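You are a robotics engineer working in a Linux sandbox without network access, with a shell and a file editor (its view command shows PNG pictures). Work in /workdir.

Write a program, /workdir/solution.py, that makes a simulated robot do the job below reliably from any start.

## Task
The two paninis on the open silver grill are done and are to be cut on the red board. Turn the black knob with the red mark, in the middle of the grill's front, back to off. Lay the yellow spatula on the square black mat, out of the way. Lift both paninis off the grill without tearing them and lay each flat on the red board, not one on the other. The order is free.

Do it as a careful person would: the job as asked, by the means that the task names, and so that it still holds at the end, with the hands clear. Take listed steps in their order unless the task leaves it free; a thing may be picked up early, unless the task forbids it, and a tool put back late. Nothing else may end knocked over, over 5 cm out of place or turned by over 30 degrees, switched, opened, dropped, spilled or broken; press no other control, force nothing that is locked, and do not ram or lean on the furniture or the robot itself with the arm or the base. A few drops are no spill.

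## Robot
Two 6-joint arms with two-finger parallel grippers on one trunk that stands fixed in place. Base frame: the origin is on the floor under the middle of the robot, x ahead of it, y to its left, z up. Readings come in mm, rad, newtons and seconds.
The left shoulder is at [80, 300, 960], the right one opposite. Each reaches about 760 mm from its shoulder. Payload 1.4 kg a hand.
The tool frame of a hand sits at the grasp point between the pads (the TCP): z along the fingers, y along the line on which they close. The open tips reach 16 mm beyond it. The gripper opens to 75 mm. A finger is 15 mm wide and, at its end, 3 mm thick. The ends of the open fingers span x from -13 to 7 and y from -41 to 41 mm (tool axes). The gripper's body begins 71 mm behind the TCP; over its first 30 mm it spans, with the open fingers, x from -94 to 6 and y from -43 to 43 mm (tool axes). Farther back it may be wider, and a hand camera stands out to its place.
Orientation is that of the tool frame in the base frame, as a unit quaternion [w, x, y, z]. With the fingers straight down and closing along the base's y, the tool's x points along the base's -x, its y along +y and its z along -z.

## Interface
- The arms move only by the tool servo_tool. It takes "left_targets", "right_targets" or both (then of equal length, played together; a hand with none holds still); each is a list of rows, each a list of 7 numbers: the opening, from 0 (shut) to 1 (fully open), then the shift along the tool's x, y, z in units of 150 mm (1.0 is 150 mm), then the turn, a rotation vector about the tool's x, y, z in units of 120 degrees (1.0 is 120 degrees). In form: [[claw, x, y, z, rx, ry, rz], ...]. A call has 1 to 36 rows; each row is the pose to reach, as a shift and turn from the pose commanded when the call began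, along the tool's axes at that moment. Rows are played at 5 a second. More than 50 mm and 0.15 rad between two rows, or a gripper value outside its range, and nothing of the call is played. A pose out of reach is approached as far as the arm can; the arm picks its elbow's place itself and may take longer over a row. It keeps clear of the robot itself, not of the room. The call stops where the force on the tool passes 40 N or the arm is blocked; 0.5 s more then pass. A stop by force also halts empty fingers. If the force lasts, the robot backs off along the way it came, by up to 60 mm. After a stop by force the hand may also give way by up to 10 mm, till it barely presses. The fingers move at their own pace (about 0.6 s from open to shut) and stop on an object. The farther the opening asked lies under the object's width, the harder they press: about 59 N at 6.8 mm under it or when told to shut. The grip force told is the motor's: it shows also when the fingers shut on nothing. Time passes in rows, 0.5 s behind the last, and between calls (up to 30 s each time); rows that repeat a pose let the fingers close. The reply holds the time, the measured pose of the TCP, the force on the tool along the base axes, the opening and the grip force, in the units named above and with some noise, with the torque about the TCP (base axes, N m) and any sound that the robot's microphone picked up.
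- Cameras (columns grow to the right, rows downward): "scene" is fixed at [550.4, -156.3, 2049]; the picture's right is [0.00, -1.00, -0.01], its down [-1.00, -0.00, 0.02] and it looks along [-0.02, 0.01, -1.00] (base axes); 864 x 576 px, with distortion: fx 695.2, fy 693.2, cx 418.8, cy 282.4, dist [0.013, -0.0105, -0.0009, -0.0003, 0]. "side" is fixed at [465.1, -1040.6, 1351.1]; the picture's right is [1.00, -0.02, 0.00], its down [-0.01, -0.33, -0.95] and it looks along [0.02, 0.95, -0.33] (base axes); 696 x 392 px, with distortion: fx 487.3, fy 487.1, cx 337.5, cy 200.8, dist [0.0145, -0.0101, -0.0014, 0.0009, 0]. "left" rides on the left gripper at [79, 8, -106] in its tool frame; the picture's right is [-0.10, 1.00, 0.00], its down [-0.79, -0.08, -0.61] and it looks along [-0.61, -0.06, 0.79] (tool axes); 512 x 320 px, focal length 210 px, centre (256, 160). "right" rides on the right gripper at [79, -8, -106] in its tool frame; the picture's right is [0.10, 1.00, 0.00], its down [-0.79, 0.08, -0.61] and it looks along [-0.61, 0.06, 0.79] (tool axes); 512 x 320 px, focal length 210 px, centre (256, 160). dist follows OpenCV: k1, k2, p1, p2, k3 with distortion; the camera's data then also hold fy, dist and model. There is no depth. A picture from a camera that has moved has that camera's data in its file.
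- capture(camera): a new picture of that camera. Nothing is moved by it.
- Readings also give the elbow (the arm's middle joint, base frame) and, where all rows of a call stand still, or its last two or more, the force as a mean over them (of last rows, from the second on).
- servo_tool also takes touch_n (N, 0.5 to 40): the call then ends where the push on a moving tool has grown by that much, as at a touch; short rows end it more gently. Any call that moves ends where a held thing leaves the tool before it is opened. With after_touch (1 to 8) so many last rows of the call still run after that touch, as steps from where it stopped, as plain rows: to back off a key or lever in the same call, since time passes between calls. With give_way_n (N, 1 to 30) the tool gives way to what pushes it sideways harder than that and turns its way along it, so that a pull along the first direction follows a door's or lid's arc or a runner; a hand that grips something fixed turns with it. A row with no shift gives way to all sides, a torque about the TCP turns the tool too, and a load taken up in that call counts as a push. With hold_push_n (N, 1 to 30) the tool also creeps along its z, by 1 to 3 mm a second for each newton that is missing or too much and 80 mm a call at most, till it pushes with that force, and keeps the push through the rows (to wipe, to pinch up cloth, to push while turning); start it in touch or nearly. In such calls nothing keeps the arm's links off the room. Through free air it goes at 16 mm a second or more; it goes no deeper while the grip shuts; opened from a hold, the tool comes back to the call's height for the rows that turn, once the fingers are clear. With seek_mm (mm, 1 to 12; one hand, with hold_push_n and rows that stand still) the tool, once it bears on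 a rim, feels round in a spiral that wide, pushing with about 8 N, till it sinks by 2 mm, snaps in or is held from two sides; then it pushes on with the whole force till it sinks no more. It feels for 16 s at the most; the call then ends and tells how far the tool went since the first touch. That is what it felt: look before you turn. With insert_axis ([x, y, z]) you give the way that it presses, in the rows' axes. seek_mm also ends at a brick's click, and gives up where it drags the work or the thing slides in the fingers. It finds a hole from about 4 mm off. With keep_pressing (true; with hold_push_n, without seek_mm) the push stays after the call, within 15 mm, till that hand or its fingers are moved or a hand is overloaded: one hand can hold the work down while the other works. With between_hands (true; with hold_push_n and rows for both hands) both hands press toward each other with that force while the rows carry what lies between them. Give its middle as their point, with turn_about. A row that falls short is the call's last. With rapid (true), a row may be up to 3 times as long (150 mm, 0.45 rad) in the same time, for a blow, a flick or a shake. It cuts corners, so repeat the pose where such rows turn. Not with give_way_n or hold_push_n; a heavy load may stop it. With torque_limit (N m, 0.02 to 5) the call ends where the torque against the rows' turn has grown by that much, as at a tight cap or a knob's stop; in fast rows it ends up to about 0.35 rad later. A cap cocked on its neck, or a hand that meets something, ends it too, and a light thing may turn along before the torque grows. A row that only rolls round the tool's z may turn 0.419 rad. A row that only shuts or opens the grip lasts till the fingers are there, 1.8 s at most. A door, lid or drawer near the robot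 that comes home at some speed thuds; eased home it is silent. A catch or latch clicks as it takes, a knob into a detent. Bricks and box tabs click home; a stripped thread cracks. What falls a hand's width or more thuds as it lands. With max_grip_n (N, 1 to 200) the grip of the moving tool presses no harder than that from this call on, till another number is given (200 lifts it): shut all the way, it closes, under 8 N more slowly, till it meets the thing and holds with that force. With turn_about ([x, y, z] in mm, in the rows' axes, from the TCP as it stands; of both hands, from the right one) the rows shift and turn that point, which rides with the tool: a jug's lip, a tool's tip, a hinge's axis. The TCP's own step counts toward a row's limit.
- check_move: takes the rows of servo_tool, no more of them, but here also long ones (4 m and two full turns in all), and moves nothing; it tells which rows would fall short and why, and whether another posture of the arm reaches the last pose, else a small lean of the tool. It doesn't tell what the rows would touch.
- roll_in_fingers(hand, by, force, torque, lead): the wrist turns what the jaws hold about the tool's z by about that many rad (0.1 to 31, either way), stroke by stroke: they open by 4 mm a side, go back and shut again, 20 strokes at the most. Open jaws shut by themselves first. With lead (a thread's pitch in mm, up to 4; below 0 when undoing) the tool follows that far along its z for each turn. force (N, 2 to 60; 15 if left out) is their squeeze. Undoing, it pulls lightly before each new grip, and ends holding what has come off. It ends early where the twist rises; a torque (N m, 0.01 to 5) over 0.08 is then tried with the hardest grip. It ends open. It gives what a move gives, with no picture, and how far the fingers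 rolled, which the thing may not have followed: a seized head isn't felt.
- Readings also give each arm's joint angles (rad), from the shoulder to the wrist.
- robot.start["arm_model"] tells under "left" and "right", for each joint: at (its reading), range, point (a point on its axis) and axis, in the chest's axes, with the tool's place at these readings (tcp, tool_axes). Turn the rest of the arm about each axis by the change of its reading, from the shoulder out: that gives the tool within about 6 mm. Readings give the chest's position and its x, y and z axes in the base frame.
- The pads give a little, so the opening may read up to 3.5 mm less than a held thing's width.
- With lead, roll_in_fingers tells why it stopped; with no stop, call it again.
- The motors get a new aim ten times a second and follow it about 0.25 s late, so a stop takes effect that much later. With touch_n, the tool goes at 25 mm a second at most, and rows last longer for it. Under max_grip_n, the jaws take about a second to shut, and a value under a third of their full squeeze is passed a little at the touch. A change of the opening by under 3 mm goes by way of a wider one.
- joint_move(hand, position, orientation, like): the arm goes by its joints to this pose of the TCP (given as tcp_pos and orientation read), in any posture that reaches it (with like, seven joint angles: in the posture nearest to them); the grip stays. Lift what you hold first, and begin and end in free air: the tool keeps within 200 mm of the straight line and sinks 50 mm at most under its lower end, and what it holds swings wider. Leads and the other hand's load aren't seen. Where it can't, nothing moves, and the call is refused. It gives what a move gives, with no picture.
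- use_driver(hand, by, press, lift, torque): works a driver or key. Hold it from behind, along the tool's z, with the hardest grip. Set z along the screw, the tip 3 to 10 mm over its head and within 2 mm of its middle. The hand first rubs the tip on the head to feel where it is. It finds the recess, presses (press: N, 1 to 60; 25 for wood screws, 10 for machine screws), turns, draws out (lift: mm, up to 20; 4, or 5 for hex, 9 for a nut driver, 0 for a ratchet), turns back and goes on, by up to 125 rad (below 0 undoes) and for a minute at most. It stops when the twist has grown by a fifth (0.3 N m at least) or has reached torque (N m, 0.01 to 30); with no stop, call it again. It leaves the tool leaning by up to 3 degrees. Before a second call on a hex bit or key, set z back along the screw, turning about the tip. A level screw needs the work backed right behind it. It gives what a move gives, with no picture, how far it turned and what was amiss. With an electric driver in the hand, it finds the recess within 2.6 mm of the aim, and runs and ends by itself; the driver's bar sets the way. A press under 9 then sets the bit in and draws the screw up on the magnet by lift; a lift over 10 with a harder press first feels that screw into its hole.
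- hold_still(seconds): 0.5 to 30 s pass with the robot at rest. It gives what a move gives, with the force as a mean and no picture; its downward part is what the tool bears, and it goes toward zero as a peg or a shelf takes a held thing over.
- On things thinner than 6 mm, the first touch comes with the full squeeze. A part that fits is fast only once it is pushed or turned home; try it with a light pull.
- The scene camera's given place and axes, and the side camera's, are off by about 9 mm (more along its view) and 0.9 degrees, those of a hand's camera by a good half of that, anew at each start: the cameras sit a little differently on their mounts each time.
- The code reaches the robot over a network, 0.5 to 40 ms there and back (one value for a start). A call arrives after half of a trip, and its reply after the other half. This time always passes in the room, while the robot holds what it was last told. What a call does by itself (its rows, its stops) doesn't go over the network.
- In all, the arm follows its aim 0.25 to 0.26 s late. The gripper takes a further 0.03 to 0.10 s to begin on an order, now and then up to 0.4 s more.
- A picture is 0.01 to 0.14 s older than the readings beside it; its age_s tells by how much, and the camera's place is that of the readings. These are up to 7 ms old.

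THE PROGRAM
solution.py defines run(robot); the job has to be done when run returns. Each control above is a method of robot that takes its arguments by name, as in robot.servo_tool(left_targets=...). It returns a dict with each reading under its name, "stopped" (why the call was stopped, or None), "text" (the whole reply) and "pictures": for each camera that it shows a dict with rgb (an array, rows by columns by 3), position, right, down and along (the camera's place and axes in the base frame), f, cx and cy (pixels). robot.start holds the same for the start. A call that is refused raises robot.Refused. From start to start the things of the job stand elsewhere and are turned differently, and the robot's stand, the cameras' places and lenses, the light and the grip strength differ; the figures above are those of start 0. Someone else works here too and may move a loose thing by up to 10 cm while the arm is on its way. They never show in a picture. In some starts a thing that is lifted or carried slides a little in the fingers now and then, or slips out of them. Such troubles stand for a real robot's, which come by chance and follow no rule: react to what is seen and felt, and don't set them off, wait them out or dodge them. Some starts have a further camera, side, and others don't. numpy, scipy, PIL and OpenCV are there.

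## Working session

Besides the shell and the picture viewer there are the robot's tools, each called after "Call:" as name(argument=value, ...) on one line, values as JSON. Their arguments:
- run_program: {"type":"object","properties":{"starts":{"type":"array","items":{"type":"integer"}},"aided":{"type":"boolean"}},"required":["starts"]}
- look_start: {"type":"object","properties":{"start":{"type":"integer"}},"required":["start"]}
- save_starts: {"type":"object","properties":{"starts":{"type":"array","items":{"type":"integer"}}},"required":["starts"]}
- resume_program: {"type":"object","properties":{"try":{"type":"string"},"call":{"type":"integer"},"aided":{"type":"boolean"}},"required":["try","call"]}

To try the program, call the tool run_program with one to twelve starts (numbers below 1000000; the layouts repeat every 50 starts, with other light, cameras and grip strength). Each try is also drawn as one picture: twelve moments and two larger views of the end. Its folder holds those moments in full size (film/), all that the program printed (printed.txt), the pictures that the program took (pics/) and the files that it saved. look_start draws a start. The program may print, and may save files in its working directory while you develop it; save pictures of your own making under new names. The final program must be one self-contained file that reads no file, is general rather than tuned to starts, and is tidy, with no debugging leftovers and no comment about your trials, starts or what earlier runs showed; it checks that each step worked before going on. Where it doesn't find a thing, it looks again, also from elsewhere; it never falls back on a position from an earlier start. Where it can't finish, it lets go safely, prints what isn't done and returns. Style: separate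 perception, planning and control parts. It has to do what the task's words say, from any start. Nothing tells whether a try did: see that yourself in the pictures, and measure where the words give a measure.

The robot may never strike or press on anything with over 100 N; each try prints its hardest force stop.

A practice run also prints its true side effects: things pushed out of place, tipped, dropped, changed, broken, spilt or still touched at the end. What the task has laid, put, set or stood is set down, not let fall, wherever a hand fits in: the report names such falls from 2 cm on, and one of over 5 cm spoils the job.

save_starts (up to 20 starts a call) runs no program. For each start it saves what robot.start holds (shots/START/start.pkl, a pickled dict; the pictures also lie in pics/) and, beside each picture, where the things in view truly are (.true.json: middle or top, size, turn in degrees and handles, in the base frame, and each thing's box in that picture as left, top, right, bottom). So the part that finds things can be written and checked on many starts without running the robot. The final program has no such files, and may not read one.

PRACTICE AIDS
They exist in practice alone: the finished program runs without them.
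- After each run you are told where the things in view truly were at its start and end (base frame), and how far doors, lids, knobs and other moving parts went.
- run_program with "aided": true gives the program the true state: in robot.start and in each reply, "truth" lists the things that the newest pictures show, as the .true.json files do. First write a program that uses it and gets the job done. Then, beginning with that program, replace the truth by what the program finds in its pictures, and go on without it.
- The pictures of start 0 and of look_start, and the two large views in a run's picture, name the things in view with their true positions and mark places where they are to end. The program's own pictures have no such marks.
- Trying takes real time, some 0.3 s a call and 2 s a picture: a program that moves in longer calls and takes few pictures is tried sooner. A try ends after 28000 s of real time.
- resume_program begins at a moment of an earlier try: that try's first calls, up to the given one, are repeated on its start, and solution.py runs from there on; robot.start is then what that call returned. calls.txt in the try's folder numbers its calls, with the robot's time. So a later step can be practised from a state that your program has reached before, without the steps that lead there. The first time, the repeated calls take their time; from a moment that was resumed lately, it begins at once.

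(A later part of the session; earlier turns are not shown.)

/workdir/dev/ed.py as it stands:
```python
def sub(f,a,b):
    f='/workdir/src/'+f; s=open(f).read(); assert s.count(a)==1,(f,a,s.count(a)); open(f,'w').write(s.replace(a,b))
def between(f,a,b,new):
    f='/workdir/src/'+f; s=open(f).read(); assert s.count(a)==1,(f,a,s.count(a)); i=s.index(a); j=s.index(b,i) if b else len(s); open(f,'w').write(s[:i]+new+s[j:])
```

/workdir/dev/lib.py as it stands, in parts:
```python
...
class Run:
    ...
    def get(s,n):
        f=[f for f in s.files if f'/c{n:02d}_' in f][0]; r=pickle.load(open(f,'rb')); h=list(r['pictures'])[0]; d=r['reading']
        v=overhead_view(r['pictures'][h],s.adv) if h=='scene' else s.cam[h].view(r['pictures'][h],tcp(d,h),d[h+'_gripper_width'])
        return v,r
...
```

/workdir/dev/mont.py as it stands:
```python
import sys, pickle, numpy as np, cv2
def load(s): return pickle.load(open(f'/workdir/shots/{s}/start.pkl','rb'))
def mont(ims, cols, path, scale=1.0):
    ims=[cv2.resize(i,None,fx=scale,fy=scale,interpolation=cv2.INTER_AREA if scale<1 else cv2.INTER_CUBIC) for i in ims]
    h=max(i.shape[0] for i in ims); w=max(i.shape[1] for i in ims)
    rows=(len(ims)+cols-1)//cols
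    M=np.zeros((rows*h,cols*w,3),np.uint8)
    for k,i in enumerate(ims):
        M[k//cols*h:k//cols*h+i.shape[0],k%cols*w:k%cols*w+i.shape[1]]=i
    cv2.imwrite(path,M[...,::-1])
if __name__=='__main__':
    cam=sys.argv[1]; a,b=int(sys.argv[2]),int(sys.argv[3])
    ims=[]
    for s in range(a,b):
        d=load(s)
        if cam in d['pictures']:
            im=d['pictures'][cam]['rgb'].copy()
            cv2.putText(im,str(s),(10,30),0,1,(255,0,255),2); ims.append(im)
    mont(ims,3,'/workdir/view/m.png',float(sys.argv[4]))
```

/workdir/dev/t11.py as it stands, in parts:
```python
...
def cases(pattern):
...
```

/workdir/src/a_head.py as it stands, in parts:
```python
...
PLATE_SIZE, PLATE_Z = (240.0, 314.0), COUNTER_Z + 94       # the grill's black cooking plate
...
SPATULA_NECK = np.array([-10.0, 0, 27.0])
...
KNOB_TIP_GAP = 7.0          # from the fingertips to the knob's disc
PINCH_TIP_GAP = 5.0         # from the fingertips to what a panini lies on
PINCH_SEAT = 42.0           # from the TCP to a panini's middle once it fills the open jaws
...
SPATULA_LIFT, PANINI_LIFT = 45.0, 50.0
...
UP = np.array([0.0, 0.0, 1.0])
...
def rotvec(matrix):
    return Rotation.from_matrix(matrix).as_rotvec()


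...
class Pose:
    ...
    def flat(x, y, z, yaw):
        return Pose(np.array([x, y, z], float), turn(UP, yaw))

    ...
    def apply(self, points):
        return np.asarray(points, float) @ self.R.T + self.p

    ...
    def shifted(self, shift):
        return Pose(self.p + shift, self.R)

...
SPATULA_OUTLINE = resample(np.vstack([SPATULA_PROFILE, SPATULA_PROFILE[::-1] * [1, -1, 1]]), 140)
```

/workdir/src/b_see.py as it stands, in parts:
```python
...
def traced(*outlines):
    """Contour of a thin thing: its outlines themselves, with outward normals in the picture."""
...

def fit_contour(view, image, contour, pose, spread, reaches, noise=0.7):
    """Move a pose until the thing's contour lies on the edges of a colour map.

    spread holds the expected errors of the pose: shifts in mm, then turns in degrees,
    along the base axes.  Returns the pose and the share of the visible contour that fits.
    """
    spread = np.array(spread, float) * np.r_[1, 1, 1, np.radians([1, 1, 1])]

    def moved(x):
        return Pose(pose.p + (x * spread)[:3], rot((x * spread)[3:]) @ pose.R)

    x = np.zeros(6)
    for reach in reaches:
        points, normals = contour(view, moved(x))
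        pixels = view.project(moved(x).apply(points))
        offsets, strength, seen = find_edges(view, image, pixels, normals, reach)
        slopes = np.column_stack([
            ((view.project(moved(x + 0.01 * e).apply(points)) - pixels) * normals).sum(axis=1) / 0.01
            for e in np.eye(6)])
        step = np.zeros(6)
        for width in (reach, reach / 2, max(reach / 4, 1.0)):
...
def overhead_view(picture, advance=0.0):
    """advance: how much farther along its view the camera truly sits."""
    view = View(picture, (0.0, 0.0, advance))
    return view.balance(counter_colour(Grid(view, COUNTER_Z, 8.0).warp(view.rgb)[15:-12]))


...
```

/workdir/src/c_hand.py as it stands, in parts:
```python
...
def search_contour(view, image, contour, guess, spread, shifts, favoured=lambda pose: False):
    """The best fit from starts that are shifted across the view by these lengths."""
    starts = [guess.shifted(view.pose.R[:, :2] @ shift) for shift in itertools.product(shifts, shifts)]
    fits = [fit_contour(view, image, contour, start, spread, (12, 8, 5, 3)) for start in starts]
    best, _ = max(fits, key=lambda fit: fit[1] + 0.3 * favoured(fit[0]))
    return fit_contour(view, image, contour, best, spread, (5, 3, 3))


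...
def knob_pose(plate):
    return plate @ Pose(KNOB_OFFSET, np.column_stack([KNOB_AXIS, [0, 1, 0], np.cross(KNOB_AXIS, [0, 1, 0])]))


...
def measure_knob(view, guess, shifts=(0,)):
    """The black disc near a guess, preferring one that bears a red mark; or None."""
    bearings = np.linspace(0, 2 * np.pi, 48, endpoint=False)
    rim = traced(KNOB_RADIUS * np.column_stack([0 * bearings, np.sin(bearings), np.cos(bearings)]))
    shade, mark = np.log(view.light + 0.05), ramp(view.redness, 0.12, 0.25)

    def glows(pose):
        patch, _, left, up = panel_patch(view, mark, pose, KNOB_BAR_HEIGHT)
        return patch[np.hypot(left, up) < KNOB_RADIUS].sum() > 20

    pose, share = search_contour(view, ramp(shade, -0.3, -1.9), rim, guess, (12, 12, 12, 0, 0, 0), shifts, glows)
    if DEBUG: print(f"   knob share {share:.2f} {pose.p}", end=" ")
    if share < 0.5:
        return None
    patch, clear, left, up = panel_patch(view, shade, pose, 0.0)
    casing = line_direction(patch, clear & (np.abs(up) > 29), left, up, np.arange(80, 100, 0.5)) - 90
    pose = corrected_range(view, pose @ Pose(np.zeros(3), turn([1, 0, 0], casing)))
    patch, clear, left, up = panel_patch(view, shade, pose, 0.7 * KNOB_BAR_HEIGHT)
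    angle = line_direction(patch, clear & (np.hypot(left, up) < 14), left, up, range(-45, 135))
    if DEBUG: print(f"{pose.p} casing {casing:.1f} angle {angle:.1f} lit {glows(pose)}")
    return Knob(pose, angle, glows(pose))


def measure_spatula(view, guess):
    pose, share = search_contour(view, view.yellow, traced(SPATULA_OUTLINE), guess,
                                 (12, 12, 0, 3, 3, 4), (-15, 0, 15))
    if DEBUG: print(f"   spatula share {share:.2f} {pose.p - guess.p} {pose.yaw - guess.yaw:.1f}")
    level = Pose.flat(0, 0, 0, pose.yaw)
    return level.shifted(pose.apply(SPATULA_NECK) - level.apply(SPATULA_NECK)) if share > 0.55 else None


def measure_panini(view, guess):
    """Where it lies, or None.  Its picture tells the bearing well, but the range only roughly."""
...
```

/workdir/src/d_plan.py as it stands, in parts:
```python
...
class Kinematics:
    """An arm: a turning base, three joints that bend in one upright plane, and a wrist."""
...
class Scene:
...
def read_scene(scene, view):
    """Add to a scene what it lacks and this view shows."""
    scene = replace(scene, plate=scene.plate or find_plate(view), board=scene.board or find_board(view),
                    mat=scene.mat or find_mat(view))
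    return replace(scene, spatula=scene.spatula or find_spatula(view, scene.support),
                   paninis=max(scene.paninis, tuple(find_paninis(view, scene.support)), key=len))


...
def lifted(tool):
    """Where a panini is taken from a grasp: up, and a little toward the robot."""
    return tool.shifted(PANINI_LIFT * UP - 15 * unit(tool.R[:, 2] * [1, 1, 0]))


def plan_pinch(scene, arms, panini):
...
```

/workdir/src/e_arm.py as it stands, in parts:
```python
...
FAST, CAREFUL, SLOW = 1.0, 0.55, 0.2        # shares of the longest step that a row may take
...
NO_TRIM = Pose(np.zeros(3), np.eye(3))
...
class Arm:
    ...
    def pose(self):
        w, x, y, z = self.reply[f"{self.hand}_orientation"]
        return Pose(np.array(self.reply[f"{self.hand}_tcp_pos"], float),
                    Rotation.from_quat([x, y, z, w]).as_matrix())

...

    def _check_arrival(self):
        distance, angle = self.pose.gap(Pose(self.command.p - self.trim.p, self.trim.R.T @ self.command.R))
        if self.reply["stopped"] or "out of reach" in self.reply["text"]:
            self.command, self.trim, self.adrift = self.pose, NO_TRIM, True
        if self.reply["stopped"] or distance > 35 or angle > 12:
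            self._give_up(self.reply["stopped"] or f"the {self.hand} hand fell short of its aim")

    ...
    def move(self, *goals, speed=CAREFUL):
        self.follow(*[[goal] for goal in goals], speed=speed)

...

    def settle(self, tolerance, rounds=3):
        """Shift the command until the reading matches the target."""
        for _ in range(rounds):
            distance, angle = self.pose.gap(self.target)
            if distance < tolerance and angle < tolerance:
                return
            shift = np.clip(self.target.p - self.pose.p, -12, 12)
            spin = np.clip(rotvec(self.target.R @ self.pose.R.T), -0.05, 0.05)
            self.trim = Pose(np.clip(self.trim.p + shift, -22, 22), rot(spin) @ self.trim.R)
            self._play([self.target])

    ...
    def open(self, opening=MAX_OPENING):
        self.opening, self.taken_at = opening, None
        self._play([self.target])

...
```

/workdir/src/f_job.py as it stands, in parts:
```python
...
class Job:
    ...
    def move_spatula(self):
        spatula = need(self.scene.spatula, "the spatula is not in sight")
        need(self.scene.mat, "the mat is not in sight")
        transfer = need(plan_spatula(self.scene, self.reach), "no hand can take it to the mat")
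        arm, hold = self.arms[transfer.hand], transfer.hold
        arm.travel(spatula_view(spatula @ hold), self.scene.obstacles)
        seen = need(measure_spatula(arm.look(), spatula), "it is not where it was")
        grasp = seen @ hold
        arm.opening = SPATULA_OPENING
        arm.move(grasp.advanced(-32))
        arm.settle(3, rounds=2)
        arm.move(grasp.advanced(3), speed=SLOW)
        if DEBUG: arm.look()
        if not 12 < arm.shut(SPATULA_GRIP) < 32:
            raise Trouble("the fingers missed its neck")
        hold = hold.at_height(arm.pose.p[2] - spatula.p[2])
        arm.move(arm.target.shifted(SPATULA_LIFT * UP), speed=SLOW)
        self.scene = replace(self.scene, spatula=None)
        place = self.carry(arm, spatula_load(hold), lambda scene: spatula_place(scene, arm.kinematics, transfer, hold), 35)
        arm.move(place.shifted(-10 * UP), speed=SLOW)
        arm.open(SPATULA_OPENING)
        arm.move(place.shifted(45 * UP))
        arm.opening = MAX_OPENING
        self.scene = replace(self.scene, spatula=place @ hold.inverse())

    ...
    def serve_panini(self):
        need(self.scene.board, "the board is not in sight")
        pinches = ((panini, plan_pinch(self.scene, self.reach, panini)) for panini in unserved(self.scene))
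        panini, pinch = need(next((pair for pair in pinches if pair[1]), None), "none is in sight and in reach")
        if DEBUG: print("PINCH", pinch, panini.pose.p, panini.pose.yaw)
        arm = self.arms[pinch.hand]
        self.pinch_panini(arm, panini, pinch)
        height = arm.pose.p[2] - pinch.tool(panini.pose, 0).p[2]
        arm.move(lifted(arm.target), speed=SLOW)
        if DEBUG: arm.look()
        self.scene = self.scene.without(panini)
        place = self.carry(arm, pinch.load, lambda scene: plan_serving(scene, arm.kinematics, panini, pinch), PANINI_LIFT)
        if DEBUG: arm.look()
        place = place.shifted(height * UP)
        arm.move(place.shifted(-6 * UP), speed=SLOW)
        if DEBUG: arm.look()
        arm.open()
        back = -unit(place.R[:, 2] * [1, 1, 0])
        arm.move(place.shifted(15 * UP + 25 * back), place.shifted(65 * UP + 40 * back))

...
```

```bash
cd /workdir; cat dev/debug.py; cat dev/lib.py; cat dev/t11.py; cat dev/w.py; ls runs | tail -30; cut -c1-230 runs/010_start10/printed.txt | tail -50
```

```text
# ---- development only ----
import pickle, traceback
DEBUG = True
np.set_printoptions(precision=1, suppress=True, linewidth=200)
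_seen = set()
def _truth(r):
    global _seen
    out = []
    for t in r.get('truth', []):
        if t['name'] == 'function dial': out.append(f"K{t['now']}")
        if t['name'] == 'panini': out.append('P' + ','.join(str(int(v)) for v in t['centre']))
        if t['name'] in ('table mat', 'plastic board') and 'centre' in t: out.append(t['name'][-3].upper() + ','.join(str(int(v)) for v in t['centre']))
        if 'spatula' in t['name']: out.append('S' + ','.join(str(int(v)) for v in t['centre']) + f"/{t.get('yaw')}/{t.get('tilt')}")
    new = [o for o in out if o not in _seen]; _seen = set(out)
    return ' '.join(new)
def _report(s, n):
    r, h = s.reply, s.hand
    import inspect
    who = [f.function for f in inspect.stack()[2:5]]
    e = s.pose.p - s.target.p
    extra = [x for x in r['text'].split('\n') if not x.startswith(('left_', 'right_', 'time', 'chest', 'stopped')) and 'joints allow' not in x]
    print(f"{r['time']:.1f} {h[0]} {who[1] if who[0]=='follow' else who[0]} n{n} p{s.pose.p.round().astype(int)} e{e} {s.pose.gap(s.target)[1]:.1f}d F{np.round(r[h+'_force']).astype(int)} M{np.round(np.array(r[h+'_moment'])*100).astype(int)} w{s.width} g{r[h+'_grasp_force']} {_truth(r)} {r['stopped'] or ''} {' | '.join(extra)}")
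Arm.report = _report
def _tell(j):
    s = j.scene; f = lambda p: p and f"{p.p.round().astype(int)}{p.yaw:.0f}"
    print("SCENE", "G", f(s.plate), "B", f(s.board), "M", f(s.mat), "S", f(s.spatula), s.spatula and s.mat and round(spatula_margin(s.spatula, s.mat)), [(f(p.pose), s.board and round(panini_margin(p, s))) for p in s.paninis])
Job.tell = _tell
class Recorder:
    def __init__(s, robot): s._r = robot; s._last = robot.start; s._n = 0
    def __getattr__(s, k): return getattr(s._r, k)
    def servo_tool(s, **kw):
        s._last = s._r.servo_tool(**kw); return s._last
    def capture(s, **kw):
        r = s._r.capture(**kw); s._n += 1
        pickle.dump({**r, 'reading': s._last}, open(f"c{s._n:02d}_{kw['camera']}.pkl", 'wb')); print(f"   pic c{s._n:02d}_{kw['camera']}")
        return r
_run = run
def run(robot):
    pickle.dump(robot.start, open('start.pkl', 'wb'))
    try: _run(Recorder(robot))
    except Exception: print(traceback.format_exc())
    print(' ' * 3000, end='END')
import glob
DEBUG=False
for _f in sorted(glob.glob('/workdir/src/[a-z]_*.py')): exec(compile(open(_f).read(),_f,'exec'))
from mont import *
import json,time
np.set_printoptions(precision=1,suppress=True,linewidth=170)
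def quat(q): return Rotation.from_quat([q[1],q[2],q[3],q[0]]).as_matrix()
def tcp(d,h): return Pose(np.array(d[h+'_tcp_pos'],float),quat(d[h+'_orientation']))
class Run:
        s.path=path; s.start=d=pickle.load(open(path+'/start.pkl','rb'))
        s.cam={h:HandCamera(d['pictures'][h],tcp(d,h),d[h+'_gripper_width']) for h in ('left','right')}
        s.files=sorted(glob.glob(path+'/c[0-9][0-9]_*.pkl'))
        s.adv=overhead_advance(overhead_view(d['pictures']['scene']))
    def get(s,n):
        f=[f for f in s.files if f'/c{n:02d}_' in f][0]; r=pickle.load(open(f,'rb')); h=list(r['pictures'])[0]; d=r['reading']
        v=overhead_view(r['pictures'][h],s.adv) if h=='scene' else s.cam[h].view(r['pictures'][h],tcp(d,h),d[h+'_gripper_width'])
        return v,r
def things(r,name): return [t for t in r.get('truth',[]) if t['name']==name and 'centre' in t]
from lib import *
import re,sys
def cases(pattern):
    for path in sorted(glob.glob('/workdir/runs/'+pattern)):
        r=Run(path); L=open(path+'/printed.txt').read().split('\n'); cache={}
        for i,l in enumerate(L):
            if l.startswith('PINCH'):
                m=re.search(r"heading=(-?\d+), tilt=(\d+)\) \[(.*?)\] (\S+)",l); p=np.array(m.group(3).split(),float)
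                sn=int(re.findall(r'pic c(\d+)_scene','\n'.join(L[:i]))[-1])
                v,rep=r.get(sn); ps=find_paninis(v,lambda q:np.array([p[2]]*len(q)))
                g=min(ps,key=lambda q:np.linalg.norm(q.pose.p-p)); g=replace(g,pose=Pose(p,g.pose.R))
                ns=[]
                for j in range(i+1,len(L)):
                    if L[j].startswith(('SCENE','PINCH')): break
                    if 'panini share' in L[j]: ns.append(int(re.search(r'pic c(\d+)',L[j-1]).group(1)))
                true=min(things(rep,'panini'),key=lambda t:np.linalg.norm(np.array(t['centre'])-p))['centre'] if things(rep,'panini') else None
                yield path,r,g,int(m.group(1)),int(m.group(2)),ns,true
if __name__=='__main__':
    ims=[]
    for path,r,g,hd,tilt,ns,true in cases(sys.argv[1]):
        for n in ns:
            v,rep=r.get(n); s=measure_panini(v,g) or g
            solid = np.vstack([g.outline + UP * z for z in (1.0, PANINI_THICKNESS - 1.0)])
            im=cv2.resize(v.rgb,None,fx=2,fy=2,interpolation=cv2.INTER_CUBIC)
            for pose,col in ((g.pose,(0,200,255)),(s.pose,(0,255,0))):
                pts,_=silhouette(solid)(v,pose)
                cv2.polylines(im,[((v.project(pose.apply(pts))+0.5)*2*16-8).astype(np.int32)],True,col,1,cv2.LINE_AA,4)
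            b=cv2.resize((np.dstack([v.bread*v.visible]*3)*255).astype(np.uint8),None,fx=2,fy=2)
            im=np.hstack([im[130:450,310:690],b[130:450,310:690]]); cv2.putText(im,f"{path[-8:]} c{n} {(s.pose.p-g.pose.p).round()}",(4,14),0,0.5,(255,0,255),1); ims.append(im)
    mont(ims[:8],2,'/workdir/view/m.png',1.0)
import sys,glob; from mont import *
# w.py run cols scale cNN[:crop]...
ims=[]
for run in sys.argv[1].split('+'):
  run=glob.glob(f'/workdir/runs/{run}')[0]
  for n in sys.argv[4:]:
    crop=None
    if ':' in n: n,c=n.split(':'); crop=[int(v) for v in c.split(',')]
    for f in sorted(glob.glob(f'{run}/{n}*.pkl')):
        im=list(pickle.load(open(f,'rb'))['pictures'].values())[0]['rgb'].copy()
        if crop: im=im[crop[1]:crop[3],crop[0]:crop[2]]
        k=512/im.shape[1]; im=cv2.resize(im,None,fx=k,fy=k,interpolation=cv2.INTER_CUBIC if k>1 else cv2.INTER_AREA)
        cv2.putText(im,run.split('_start')[-1]+' '+f.split('/')[-1][:-4],(4,12),0,0.4,(255,0,255),1); ims.append(im)
mont(ims,int(sys.argv[2]),'/workdir/view/m.png',float(sys.argv[3]))
003_start0
004_start0
005_start0
006_start0
007_start0
007_start1
008_start0
008_start2
008_start25
008_start5
009_start3
009_start4
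009_start5
009_start7
009_start8
009_start9
010_start10
010_start11
010_start12
010_start13
010_start4
010_start7
010_start8
010_start9
   pic c14_right
   panini share 0.79 [ -4.6  -3.7 -10.9] farther 1.4 [-2.2  4.7 -1.4]
84.7 r move n3 p[ 550 -399 1015] e[1.9 3.3 1.7] 0.5d F[5 1 2] M[ 1  9 -7] w74.9 g0.0   
85.4 r settle n1 p[ 551 -403 1014] e[ 2.3 -0.5  1.1] 0.6d F[-1  0 -1] M[-1  3 -4] w74.9 g0.1 K0.9  
   pic c15_right
86.5 r move n3 p[ 559 -413 1013] e[-2.  -1.6  0.1] 0.4d F[-6  1 -3] M[-2 -5 -6] w74.9 g0.1   
87.2 r settle n1 p[ 562 -412 1015] e[ 0.8 -0.8  1.7] 0.4d F[4 0 3] M[11  7 -3] w74.9 g0.0   
88.8 r move n5 p[ 586 -428 1014] e[-1.5  2.1  0.8] 0.5d F[-11   3  -5] M[ 1 -7 -9] w74.9 g0.3 P624,-461,1024  
   pic c16_right
91.5 r shut n2 p[ 586 -429 1015] e[-1.3  1.4  1.7] 0.4d F[0 0 0] M[ 1 -1 -4] w54.0 g5.9 P625,-461,1024  
93.6 r move n8 p[ 569 -423 1048] e[ -6.2  -1.3 -15.6] 3.1d F[-3  0 -4] M[-1  6 -3] w50.8 g5.7 P608,-455,1043  
   pic c17_right
98.1 r travel n18 p[ 562 -130  983] e[-6.7 -1.  -8. ] 2.4d F[-2 -1 -2] M[ 4 14  8] w50.8 g4.6 P603,-149,969  
   pic c18_scene
   hover [-0.1  0.   0. ] [0. 0. 0.]
99.1 r settle n1 p[ 568 -129  989] e[-1.   0.1 -1.8] 0.5d F[ 0 -1 -1] M[ 6 14 15] w50.8 g5.0 P608,-148,977  
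   pic c19_right
101.7 r move n10 p[ 577 -127  934] e[7.9 2.  8.2] 2.2d F[6 3 4] M[4 4 3] w47.9 g6.4 P619,-149,941  
   pic c20_right
102.6 r open n1 p[ 578 -126  934] e[9.  2.7 8.4] 2.6d F[4 3 2] M[2 1 3] w74.9 g0.0   
104.1 r move n5 p[ 540 -108  991] e[ 6.1  1.  -6.2] 1.1d F[-2 -2 -3] M[ 6 -1  7] w74.9 g0.0   
107.9 r travel n16 p[ 272 -502 1059] e[ 2.4 -1.5 -0.7] 0.7d F[ 2 -1  1] M[-6  0 -7] w74.9 g0.1   
   pic c21_scene
SCENE G [ 642 -506 1004]0 B [ 545 -170  921]0 M [483 220 916]19 S [504 218 916]154 18 [('[ 617 -138  921]-32', 52), ('[ 615 -577 1004]-54', -341)]
PINCH Pinch(hand='right', heading=10, tilt=55) [ 615.2 -576.6 1004. ] -53.91501350801334
111.4 r travel n11 p[ 550 -514 1046] e[-0.5  0.6 -1.6] 0.8d F[ 2 -1  1] M[0 8 6] w74.9 g0.0 A550,-180,915  
   pic c22_right
   panini share 0.79 [ -1.1  -1.2 -13.9] farther 3.0 [-2.2  4.2 -1.1]
112.5 r move n3 p[ 557 -520 1018] e[0.5 2.7 9.6] 0.7d F[-4  1  1] M[ 4 11  2] w74.9 g0.0   
113.5 r settle n1 p[ 557 -523 1010] e[ 0.8 -0.5  1.4] 0.6d F[-9  3 -2] M[-4  3  4] w74.9 g0.1   
   pic c23_right
114.6 r move n3 p[ 566 -531 1006] e[-2.4  2.7 -2.7] 0.4d F[-10   5  -1] M[ -6  -8 -13] w74.9 g0.0 K0.8  
115.4 r settle n1 p[ 566 -531 1007] e[-2.7  2.4 -2.1] 0.8d F[0 3 2] M[  4  -2 -17] w74.9 g0.2   
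117.0 r move n5 p[ 583 -535 1011] e[-8.3 21.   2.3] 3.7d F[-12  10   4] M[  3  37 -40] w74.9 g0.2 K0.7 P623,-591,1024  
117.7 r settle n1 p[ 604 -561 1011] e[12.4 -5.3  2.1] 3.2d F[4 1 5] M[ -1  13 -11] w74.9 g0.1 P638,-609,1024  
   pic c24_right
119.8 r shut n2 p[ 605 -563 1010] e[14.1 -7.   1.3] 3.8d F[0 2 2] M[ 2  4 -2] w58.0 g4.8 K0.6 P640,-611,1024  
122.5 r move n8 p[ 592 -559 1029] e[ 11.4 -13.2 -30. ] 0.8d F[ 4 -1 -1] M[ 5  6 -1] w52.2 g5.9 K0.5 P627,-610,1032  
   pic c25_right
127.3 r travel n27 p[ 518 -246 1049] e[ 78.5 -85.8  58.8] 5.0d F[-8 -3 -5] M[ -1 -11  -2] w37.8 g0.1 K0.4 P513,-234,941 stopped in row 19 (right hand): the held thing left the tool; the commanded pose is now the measured one 
paninis: stopped in row 19 (right hand): the held thing left the tool; the commanded pose is now the measured one
131.6 r move n19 p[ 604 -562 1062] e[-1.2  1.2  1.7] 0.5d F[-8  4 -3] M[ 0  0 -7] w0.0 g12.5   
133.7 r move n8 p[ 606 -563 1007] e[ 1.1 -0.1 -3.5] 0.6d F[ 7 -2  1] M[ 0  6 -8] w0.0 g11.8   
134.6 r open n1 p[ 607 -562 1007] e[ 2.1  0.8 -3.1] 0.3d F[ 4 -1  1] M[ 2  1 -2] w25.9 g0.0   
136.0 r move n3 p[ 586 -546 1043] e[ 2.3 -3.2 -5.7] 0.6d F[-3  0 -2] M[ 1 -7  8] w25.9 g0.0   
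138.7 r travel n11 p[ 273 -501 1061] e[ 3.4 -1.1  1.2] 0.5d F[ 5 -2  4] M[-6  3 -3] w74.9 g0.1   
139.4 r park n0 p[ 272 -501 1060] e[ 1.7 -1.1 -0.3] 0.6d F[ 3 -1  3] M[-2  6 -6] w74.9 g0.1   
   pic c26_scene
SCENE G [ 642 -506 1004]1 B [ 545 -170  921]0 M [483 220 916]19 S [504 218 916]153 19 [('[ 617 -138  921]-31', 31), ('[ 510 -222  921]13', 30)]
                                                                                                                                                                                                                                      
```

```bash
cd /workdir; ls runs/010_start10; cd dev; cat > /tmp/e1.py <<'EOF'
from ed import *
sub('b_see.py','''def fit_contour(view, image, contour, pose, spread, reaches, noise=0.7):
    """Move a pose until the thing's contour lies on the edges of a colour map.

    spread holds the expected errors of the pose: shifts in mm, then turns in degrees,
    along the base axes.  Returns the pose and the share of the visible contour that fits.
    """''','''def fit_contour(view, image, contour, pose, spread, reaches, start=None, noise=0.7):
    """Move a pose until the thing's contour lies on the edges of a colour map.

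    spread holds the expected errors of the pose: shifts in mm, then turns in degrees,
    along the base axes.  Returns the pose and the share of the visible contour that fits.
    """''')
sub('b_see.py','''    x = np.zeros(6)
    for reach''','''    start = start or pose
    x = np.r_[start.p - pose.p, rotvec(start.R @ pose.R.T)] / np.where(spread > 0, spread, np.inf)
    for reach''')
sub('c_hand.py','''fits = [fit_contour(view, image, contour, start, spread, (12, 8, 5, 3)) for start in starts]''','''fits = [fit_contour(view, image, contour, guess, spread, (12, 8, 5, 3), start) for start in starts]''')
sub('c_hand.py','''return fit_contour(view, image, contour, best, spread, (5, 3, 3))''','''return fit_contour(view, image, contour, guess, spread, (5, 3, 3), best)''')
EOF
cp -r ../src /tmp/src_010; PYTHONPATH=. python3 /tmp/e1.py
cat > t12.py <<'EOF'
from lib import *
import re,sys
from t11 import cases
for path in sorted(sum([glob.glob('/workdir/runs/'+p) for p in sys.argv[1:]],[])):
    r=Run(path); L=open(path+'/printed.txt').read().split('\n'); out=[]
    sc=read_scene(Scene(),overhead_view(r.start['pictures']['scene'],r.adv))
    kn=None
    for i,l in enumerate(L):
        if 'knob share' in l:
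            n=int(re.search(r'pic c(\d+)',L[i-1]).group(1)); v,rep=r.get(n)
            k=measure_knob(v,kn.pose if kn else knob_pose(sc.plate),(0,) if kn else (-30,-15,0,15,30))
            if k and not kn: drift=(k.pose.p-knob_pose(sc.plate).p)*[1,1,0]
            kn=k or kn; out.append(f"K{k.pose.p[2]-956:.0f}/{k.angle:.0f}" if k else 'K-')
        if 'spatula share' in l:
            n=int(re.search(r'pic c(\d+)',L[i-1]).group(1)); v,rep=r.get(n)
            s=[x for x in L[:i] if x.startswith('SCENE')][-1]; m=re.search(r' S \[(.*?)\](\S+)',s); g=Pose.flat(*map(float,m.group(1).split()),float(m.group(2)))
            o=[]
            for sz in (0,6,30):
                p,sh=search_contour(v,v.yellow,traced(SPATULA_OUTLINE),g,(12,12,sz,3,3,4),(-15,0,15)); o.append(f"{(p.apply(SPATULA_NECK)-g.apply(SPATULA_NECK)).round().astype(int)}{sh:.2f}".replace('  ',' '))
            out.append('S'+list(rep['pictures'])[0][0]+' '.join(o))
    for _,_,g,hd,tilt,ns,true in cases(path.split('/')[-1]):
        for n in ns[:1]:
            v,rep=r.get(n); s=measure_panini(v,g); out.append(f"P{(s.p-g.pose.p).round().astype(int)}" if s else 'P-')
    print(path[-11:],' '.join(out))
EOF
python3 t12.py '010_*' '009_*'
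```

```text
c01_right.pkl
c02_right.pkl
c03_right.pkl
c04_right.pkl
c05_scene.pkl
c06_right.pkl
c07_right.pkl
c08_scene.pkl
c09_scene.pkl
c10_left.pkl
c11_left.pkl
c12_scene.pkl
c13_scene.pkl
c14_right.pkl
c15_right.pkl
c16_right.pkl
c17_right.pkl
c18_scene.pkl
c19_right.pkl
c20_right.pkl
c21_scene.pkl
c22_right.pkl
c23_right.pkl
c24_right.pkl
c25_right.pkl
c26_scene.pkl
calls.txt
film
film.png
pics
printed.txt
solution.py
start.pkl
/009_start3 K-5/83 K-6/82 K-4/-2 Sr[ 8 -2 0]1.00 [ 7 -3 2]1.00 [ 7 -3 3]1.00 Sl[-8 9 0]1.00 [-2 3 -8]1.00 [ 0  1 -11]1.00 P[-3  4  1] P[1 6 0]
/009_start4 K-11/84 K-7/81 K-9/81 K-8/80 K-10/81 K-8/82 K-10/79 K-8/80 Sr[-13  5  1]0.64 [-12  6 -15]0.91 [-12 10 -17]0.94 Sr[-13  3  1]0.64 [-12  7 -15]0.90 [-12 11 -17]0.94 Sr[-6 7 1]0.64 [-12  7 -15]0.93 [-12 12 -17]0.95 Sr[-13  9  1]0.64 [-13  8 -14]0.92 [-13 12 -16]0.95 Sr[-13  0  1]0.58 [-13  6 -15]0.92 [-13 10 -18]0.97 Sr[-13  3  1]0.68 [-13  8 -14]0.90 [-13 11 -16]0.95 Sr[-13  1  1]0.63 [-13  7 -15]0.91 [-13 10 -17]0.93 Sr[-12 -1  0]0.65 [-12  7 -15]0.93 [-13 11 -17]0.96 P[-7  2 -9] P[-8  1 -7] P[-9  1 -8] P[-8  1 -9] P[-8  1 -9] P[-8  2 -9] P[ -4   9 -10]
/009_start5 K6/84 K1/81 K6/-2 Sr[10 11 0]0.97 [ 9 10 2]0.97 [ 9 10 3]0.97 Sl[ 0 7 -1]0.78 [ -1  6 -14]1.00 [ 1  4 -17]1.00 P[ 1  1 10] P[ 1  4 10] P[ 1  4 10] P[-1  4 10] P[ 0  3 11] P[-1  3 11] P[ 1  1 10] P[ 1  1 11] P[ 0  2 11]
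/009_start7 K6/84 K2/82 K6/-2 Sr[5 0 0]0.81 [ 7 15 -10]0.98 [ 7 17 -11]0.98 Sr[6 1 0]0.85 [ 7 16 -9]0.99 [ 7 18 -11]0.99 Sr[6 0 0]0.80 [ 7 14 -9]0.97 [ 7 16 -10]0.97 Sr[5 0 0]0.82 [ 6 14 -9]0.98 [ 6 16 -10]0.99 Sr[ 6 -3 0]0.77 [ 7 15 -10]0.98 [ 7 17 -11]0.98 Sr[6 1 0]0.83 [ 8 14 -9]0.98 [ 8 16 -10]0.99 Sr[6 1 0]0.85 [ 8 15 -9]0.99 [ 8 17 -11]0.99 Sr[6 0 0]0.84 [ 7 15 -9]0.99 [ 7 16 -11]0.99 P[ 1  3 10] P[ 1  6 10]
/009_start8 K-0/80 K3/81 K0/-3 Sr[-1 -2 0]0.95 [ 0 -1 -1]0.95 [ 0 -1 -2]0.95 Sr[ 0 -2 0]0.97 [ 0 -2 -1]0.97 [ 0 -2 -1]0.97 Sr[-1 -2 0]0.97 [-1 -2 -1]0.97 [-1 -2 -2]0.97 Sl[ 13 -21  1]0.80 [ 6 -9 11]0.95 [ 4 -6 12]0.96 P[-1  3  0] P[ 1  4 -1] P[ 1  7 -2] P[ 0  6 -2]
/009_start9 K6/82 K7/82 K6/-3 Sr[4 9 0]0.76 [ 6 17 -8]0.93 [ 6 17 -9]0.94 Sr[3 8 0]0.74 [ 6 17 -8]0.94 [ 6 18 -8]0.95 Sr[4 9 0]0.77 [ 4 13 -4]0.90 [ 4 15 -5]0.90 Sl[1 8 0]0.77 [-1 7 4]0.82 [-4 6 10]0.86 P[3 5 7] P[3 6 8] P[1 7 7] P[1 6 8] P[1 7 8] P[1 6 8] P[-2  9  6] P[1 7 7] P[1 7 9]
010_start10 K-12/85 K-12/82 K-13/-1 Sr[ 6 -14  1]1.00 [ 7 -12 -4]1.00 [ 8 -11 -6]1.00 Sl[-2 7 0]0.97 [ 0 1 -5]0.97 [ 1 -1 -8]0.98 P[ -5  -3 -11] P[ -2   0 -13]
010_start11 K2/81 K1/81 K2/-3 Sr[0 8 0]0.93 [0 7 2]0.93 [0 7 3]0.93 Sl[ 0 -18  1]0.95 [-9 -8 15]1.00 [-11 -6 18]1.00 P[0 5 3] P[ 0 10  0]
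010_start12 K0/84 K-2/81 K0/-3 Sr[12 -1 0]0.94 [11 -2 1]0.94 [11 -2 1]0.94 Sl[ 7 -11  0]0.91 [ 7 -11  1]0.92 [ 7 -11  1]0.92 P[-1  1  4] P[-1  3  3]
010_start13 K6/83 K3/82 K7/-3 Sr[10 8 0]0.93 [9 6 2]0.93 [9 6 2]0.93 Sl[-1 10 -1]0.85 [ 1 12 -10]0.93 [ 1 11 -16]0.93 P[ 4  3 10] P[4 6 9]
/010_start4 K-11/79 K-8/81 K-11/-2 Sr[ 2 -8 0]0.99 [ 2 -6 -3]0.99 [ 3 -6 -4]0.99 Sl[-1 11 0]0.98 [ 3 6 -7]0.98 [ 4  2 -11]0.97 P[-4  3 -6] P[-1  9 -7]
/010_start7 K6/83 K3/82 K6/-3 Sr[5 9 0]0.95 [4 7 5]0.96 [3 6 6]0.96 Sl[-2 -8 0]0.95 [-1 -9 0]0.95 [ -1 -10 -1]0.95 P[-1  3 10] P[-2  4  8]
/010_start8 K-0/82 K3/81 K0/-3 Sr[-2 -2 0]0.97 [-2 -1 -1]0.97 [-1 -1 -2]0.97 Sl[ 10 -16  1]0.92 [ 5 -9 8]0.96 [ 4 -8 9]0.97 P[ 0  5 -1] P[ 2  7 -1]
/010_start9 K5/82 K8/81 K6/-3 Sr[-1 7 0]0.97 [-1 7 1]0.97 [-1 6 1]0.97 Sl[ 11 -15  1]0.93 [ 5 -8 9]0.91 [ 3 -5 12]0.94 P[0 5 7] P[2 7 6]
```

```bash
cd /workdir/dev; cat > /tmp/e2.py <<'EOF'
from ed import *
sub('a_head.py','PINCH_TIP_GAP = 5.0 ','PINCH_TIP_GAP = 8.0 ')
sub('c_hand.py','(12, 12, 0, 3, 3, 4), (-15, 0, 15))','(12, 12, 7, 3, 3, 4), (-15, 0, 15))')
sub('e_arm.py','''    def _check_arrival(self):
''','''    def _check_arrival(self):
        if "left the tool" in (self.reply["stopped"] or ""):
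            self.taken_at = None
''')
sub('e_arm.py','''    def settle(self, tolerance''','''    def lift(self, goal):
        """Friction works the other way now, so the trim of the way down is dropped."""
        self.trim = NO_TRIM
        self.move(goal, speed=SLOW)

    def settle(self, tolerance''')
sub('f_job.py','arm.move(arm.target.shifted(SPATULA_LIFT * UP), speed=SLOW)','arm.lift(arm.target.shifted(SPATULA_LIFT * UP))')
sub('f_job.py','arm.move(lifted(arm.target), speed=SLOW)','arm.lift(lifted(arm.target))')
EOF
PYTHONPATH=. python3 /tmp/e2.py; ./build.sh dev; cat t5.py; cat > t13.py <<'EOF'
from lib import *
import sys
r=Run('/workdir/runs/010_start10'); sc=read_scene(Scene(),overhead_view(r.start['pictures']['scene'],r.adv))
arms={h:Kinematics(r.start,h) for h in ('right','left')}
p0=sc.paninis[0]; print(sc.plate.p,[ (p.pose.p,p.pose.yaw,np.ptp(p.outline,axis=0)) for p in sc.paninis])
sc=replace(sc,spatula=None)
for x in (560,620,680,720):
  for y in (-400,-510,-620):
    o=[]
    for yaw in range(-90,90,30):
        p=replace(p0,pose=Pose.flat(x,y,PLATE_Z,yaw)); t=time.time(); pi=plan_pinch(replace(sc,paninis=(p,)),arms,p)
        o.append(f"{yaw}:"+(f"{pi.hand[0]}{pi.heading}/{pi.tilt}" if pi else '---')+f"({time.time()-t:.0f}s)")
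    print(x,y,' '.join(o),flush=True)
EOF
python3 t13.py
```

```text
1347 solution.py
exec(open('lib.py').read())
def quat(q): return Rotation.from_quat([q[1],q[2],q[3],q[0]]).as_matrix()
def desc(tool,k): 
    z=tool.R[:,2]; return f"{tool.p} q={np.round(k.solve(tool),2).tolist()}"
for s in range(int(sys.argv[1]),int(sys.argv[2])):
    d=load(s); arms={h:Kinematics(d,h) for h in ('right','left')}
    if s==0:
        for h,k in arms.items():
            q=k.rest+np.random.uniform(-.4,.4,6); print(k.links,k.wrist,k.shoulder,np.round(k.zero,3).tolist(),np.round(k.solve(k.forward(q))-q,4).tolist())
    v=overhead_view(d['pictures']['scene']); v=overhead_view(d['pictures']['scene'],overhead_advance(v))
    T=json.load(open(f'/workdir/shots/{s}/pics/000_scene.true.json'))['things']; pv=[t for t in T if t['name']=='function dial'][0]['pivot']
    e=(np.array(pv)-knob_pose(find_plate(v)).p)*[1,1,0]; v.pose=v.pose.shifted(e)
    sc=Scene(find_plate(v),find_board(v),find_mat(v)); sc=replace(sc,spatula=find_spatula(v,sc.support),paninis=tuple(sorted(find_paninis(v,sc.support),key=lambda p:-p.pose.p[1])))
    K=knob_pose(sc.plate); way=[knob_view(K)]+[knob_grasp(K,a,o) for a in (85,40,-12) for o in (0,30)]
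    print(s,'knob',arms['right'].reaches(way,5),round(rise(knob_grasp(K,-10),hand_body('right'),[COUNTER],0)),end=' ')
    t=time.time(); 
    for i in range(2):
        tr=plan_spatula(sc,arms)
        if not tr: print('NONE',end=' '); break
        z=tr.hold.R[:,2]; print(tr.hand[0],f"t{np.degrees(np.arcsin(abs(z[0]))):.0f} l{np.degrees(np.arcsin(abs(tr.hold.R[2,1]))):.0f}",tr.goal.p.round(),round(tr.goal.yaw),end=' | ')
        sc=replace(sc,spatula=tr.goal)
        if spatula_margin(tr.goal,sc.mat)>0: break
    print(f'{time.time()-t:.1f}s',end=' ');t=time.time()
    for p in sc.paninis:
        pi=plan_pinch(sc,arms,p)
        if not pi: print('NOPINCH',end=' '); continue
        sc=sc.without(p); tool=plan_serving(sc,arms[pi.hand],p,pi)
        hd=np.degrees(np.arctan2(tool.R[1,2],tool.R[0,2])); c=tool.p+42*turn(UP,hd)[:,0]
        q=replace(p,pose=Pose.flat(c[0],c[1],921,hd-pi.heading)); sc=replace(sc,paninis=sc.paninis+(q,))
        print(pi.heading,pi.tilt,(q.pose.p-sc.board.p)[:2].round(),round(hd),round(np.degrees(np.arccos(-tool.R[2,2]))),round(panini_margin(q,sc)),end=' | ')
    print(f'{time.time()-t:.1f}s')
[ 650. -507. 1004.] [(array([ 623.1, -577.6, 1004. ]), -54.043707403469604, array([137.1,  79.3,   0. ])), (array([ 624.8, -444.5, 1004. ]), -35.75546071175441, array([130.5,  82.5,   0. ]))]
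560 -400 -90:r25/55(0s) -60:r5/45(0s) -30:r0/45(0s) 0:r0/45(0s) 30:r0/45(0s) 60:r-15/60(0s)
560 -510 -90:r20/55(0s) -60:r5/45(0s) -30:r0/45(0s) 0:r0/45(0s) 30:r-5/55(0s) 60:r-25/75(0s)
560 -620 -90:r20/60(0s) -60:r5/50(0s) -30:r0/45(0s) 0:r0/55(0s) 30:r-15/65(0s) 60:---(0s)
620 -400 -90:r25/75(0s) -60:r5/60(0s) -30:r0/45(0s) 0:r0/45(0s) 30:r-5/50(0s) 60:r-25/60(0s)
620 -510 -90:---(0s) -60:r15/55(0s) -30:r0/50(0s) 0:r0/50(0s) 30:r-5/65(0s) 60:---(0s)
620 -620 -90:---(0s) -60:r15/60(0s) -30:r0/55(0s) 0:r-5/60(0s) 30:r-15/75(0s) 60:---(0s)
680 -400 -90:r30/75(0s) -60:r5/75(0s) -30:r0/55(0s) 0:r0/50(0s) 30:r-30/50(0s) 60:---(0s)
680 -510 -90:---(0s) -60:---(0s) -30:---(0s) 0:---(0s) 30:---(0s) 60:---(0s)
680 -620 -90:---(0s) -60:---(0s) -30:---(0s) 0:---(0s) 30:---(0s) 60:---(0s)
720 -400 -90:---(0s) -60:r15/75(0s) -30:r-5/65(0s) 0:---(0s) 30:---(0s) 60:---(0s)
720 -510 -90:---(0s) -60:---(0s) -30:---(0s) 0:---(0s) 30:---(0s) 60:---(0s)
720 -620 -90:---(0s) -60:---(0s) -30:---(0s) 0:---(0s) 30:---(0s) 60:---(0s)
```

Call:
run_program(starts=[14,15,16,17,18,19,20,21,22,23,24,25], aided=true)

```text
start 14: the program ran to its end; ended at 158 s after 115 calls; force stops 0; side effects: none; picture: runs/011_start14/film.png
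truly, at the start (base frame, mm): function dial middle [512.0, -518.0, 957.0], turned to 80.5 degrees (shut 0.0, open 80.0); high heat spatula middle [550.0, -181.0, 936.0], turned -90.0 degrees; table mat top [551.0, 240.0, 916.0], turned -62.0 degrees; panini middle [620.0, -457.0, 1024.0]; board top [550.0, -180.0, 921.0], turned 0.0 degrees; panini middle [616.0, -590.0, 1024.0]; table mat middle [551.0, 240.0, 913.0], turned -62.0 degrees; heat dial middle [512.0, -590.0, 956.0], turned to 216.0 degrees (shut 0.0, open 216.0); dinner plate middle [550.0, 600.0, 922.0], turned -90.0 degrees; top right drawer unit drawer middle [542.0, -590.0, 778.0], slid to 0.0 (shut 0.0, open 475.0); panini grill middle [650.0, -520.0, 974.0], turned -90.0 degrees; left cabinet drawer middle [542.0, 555.0, 778.0], slid to 0.0 (shut 0.0, open 475.0); plastic board middle [550.0, -180.0, 915.0], turned 0.0 degrees
truly, at the end (base frame, mm): function dial middle [512.0, -518.0, 957.0], turned to 0.3 degrees (shut 0.0, open 80.0); high heat spatula middle [553.0, 235.0, 932.0], turned -16.0 degrees; table mat top [551.0, 240.0, 916.0], turned -62.0 degrees; panini middle [621.0, -164.0, 941.0]; board top [550.0, -180.0, 921.0], turned 0.0 degrees; panini middle [491.0, -224.0, 941.0]; heat dial middle [512.0, -590.0, 956.0], turned to 216.0 degrees (shut 0.0, open 216.0); dinner plate middle [550.0, 600.0, 922.0], turned -90.0 degrees; panini grill middle [650.0, -520.0, 974.0], turned -90.0 degrees; top right drawer unit drawer middle [542.0, -590.0, 778.0], slid to 0.0 (shut 0.0, open 475.0); table mat middle [551.0, 240.0, 913.0], turned -62.0 degrees; plastic board middle [550.0, -180.0, 915.0], turned 0.0 degrees
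truly, parts that move: function dial turns from 0 (shut) to 80 (open) degrees: 80.5 at the start, 0.3 to 80.5 on the way, 0.3 at the end; heat dial turns from 0 (shut) to 216 (open) degrees: 216 at the start, 216 to 216 on the way, 216 at the end; top right drawer unit drawer slides from 0 (shut) to 475 (open) mm: 0 at the start, 0 to 0 on the way, 0 at the end; left cabinet drawer slides from 0 (shut) to 475 (open) mm: 0 at the start, 0 to 0 on the way, 0 at the end; second right drawer unit drawer slides from 0 (shut) to 475 (open) mm: 0 at the start, 0 to 0 on the way, 0 at the end; upper grill plate turns from 0 (shut) to 21 (open) degrees: 2.6 at the start, 2.1 to 2.6 on the way, 2.1 at the end; grill lid turns from 0 (shut) to 90 (open) degrees: 90 at the start, 90 to 90 on the way, 90 at the end; middle cabinet drawer slides from 0 (shut) to 475 (open) mm: 0 at the start, 0 to 0 on the way, 0 at the end
                                                                                                                                                                                                                                                                                                                                                                                                                                                                                                                                                                                                                                                                                                                                                                                                                                                                                                                                                                                                                                                                                                                                                                                                                                                                                                                                                                                                                                                                                                                                   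                                                                                                                                                                                                                                                                                                                                                                                                                                                                                                                                                                                                                                                                                                                                                                                                                                                                                                                                                                                                                                                              END

start 15: the program ran to its end; ended at 166 s after 117 calls; force stops 0; side effects: none; picture: runs/011_start15/film.png
truly, at the start (base frame, mm): function dial middle [512.0, -468.0, 957.0], turned to 80.5 degrees (shut 0.0, open 80.0); high heat spatula middle [550.0, -131.0, 936.0], turned -90.0 degrees; table mat top [535.0, 272.0, 916.0], turned 68.0 degrees; panini middle [620.0, -407.0, 1024.0]; board top [550.0, -130.0, 921.0], turned 0.0 degrees; panini middle [616.0, -540.0, 1024.0]; table mat middle [535.0, 272.0, 913.0], turned 68.0 degrees; heat dial middle [512.0, -540.0, 956.0], turned to 216.0 degrees (shut 0.0, open 216.0); top right drawer unit drawer middle [542.0, -540.0, 778.0], slid to 0.0 (shut 0.0, open 475.0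); panini grill middle [650.0, -470.0, 974.0], turned -90.0 degrees; middle cabinet drawer middle [542.0, 35.0, 778.0], slid to 0.0 (shut 0.0, open 475.0); dinner plate middle [550.0, 650.0, 922.0], turned -90.0 degrees
truly, at the end (base frame, mm): function dial middle [512.0, -468.0, 957.0], turned to -0.4 degrees (shut 0.0, open 80.0); high heat spatula middle [541.0, 273.0, 932.0], turned 21.0 degrees; table mat top [535.0, 272.0, 916.0], turned 68.0 degrees; panini middle [613.0, -140.0, 941.0]; board top [549.0, -132.0, 921.0], turned 0.0 degrees; panini middle [474.0, -181.0, 941.0]; heat dial middle [512.0, -540.0, 956.0], turned to 216.0 degrees (shut 0.0, open 216.0); dinner plate middle [550.0, 650.0, 922.0], turned -90.0 degrees; table mat middle [535.0, 272.0, 913.0], turned 68.0 degrees; panini grill middle [650.0, -470.0, 974.0], turned -90.0 degrees; top right drawer unit drawer middle [542.0, -540.0, 778.0], slid to 0.0 (shut 0.0, open 475.0)
truly, parts that move: function dial turns from 0 (shut) to 80 (open) degrees: 80.5 at the start, -0.4 to 80.5 on the way, -0.4 at the end; heat dial turns from 0 (shut) to 216 (open) degrees: 216 at the start, 216 to 216 on the way, 216 at the end; top right drawer unit drawer slides from 0 (shut) to 475 (open) mm: 0 at the start, 0 to 0 on the way, 0 at the end; middle cabinet drawer slides from 0 (shut) to 475 (open) mm: 0 at the start, 0 to 0 on the way, 0 at the end; second right drawer unit drawer slides from 0 (shut) to 475 (open) mm: 0 at the start, 0 to 0 on the way, 0 at the end; upper grill plate turns from 0 (shut) to 21 (open) degrees: 2.6 at the start, 2.1 to 2.6 on the way, 2.1 at the end; grill lid turns from 0 (shut) to 90 (open) degrees: 90 at the start, 90 to 90 on the way, 90 at the end; left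 cabinet drawer slides from 0 (shut) to 475 (open) mm: 0 at the start, 0 to 0 on the way, 0 at the end
                                                                                                                                                                                                                                                                                                                                                                                                                                                                                                                                                                                                                                                                                                                                                                                                                                                                                                                                                                                                                                                                                                                                                                                                                                                                                                                                                                                                                                                                                                                                                                                                                                                                                                                                                                                                                                                                                                                                                                                                                                                                                                                                                                                                                                                                                                                                                                                         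                                                                                                                                                                                                        END

start 16: the program ran to its end; ended at 157 s after 117 calls; force stops 0; side effects: none; picture: runs/011_start16/film.png
truly, at the start (base frame, mm): function dial middle [512.0, -518.0, 957.0], turned to 80.5 degrees (shut 0.0, open 80.0); high heat spatula middle [550.0, -181.0, 936.0], turned -90.0 degrees; table mat top [492.0, 215.0, 916.0], turned 171.0 degrees; panini middle [620.0, -457.0, 1024.0]; board top [550.0, -180.0, 921.0], turned 0.0 degrees; panini middle [616.0, -590.0, 1024.0]; table mat middle [492.0, 215.0, 913.0], turned 171.0 degrees; heat dial middle [512.0, -590.0, 956.0], turned to 216.0 degrees (shut 0.0, open 216.0); dinner plate middle [550.0, 600.0, 922.0], turned -90.0 degrees; top right drawer unit drawer middle [542.0, -590.0, 778.0], slid to 0.0 (shut 0.0, open 475.0); panini grill middle [650.0, -520.0, 974.0], turned -90.0 degrees; left cabinet drawer middle [542.0, 555.0, 778.0], slid to 0.0 (shut 0.0, open 475.0); plastic board middle [550.0, -180.0, 915.0], turned 0.0 degrees
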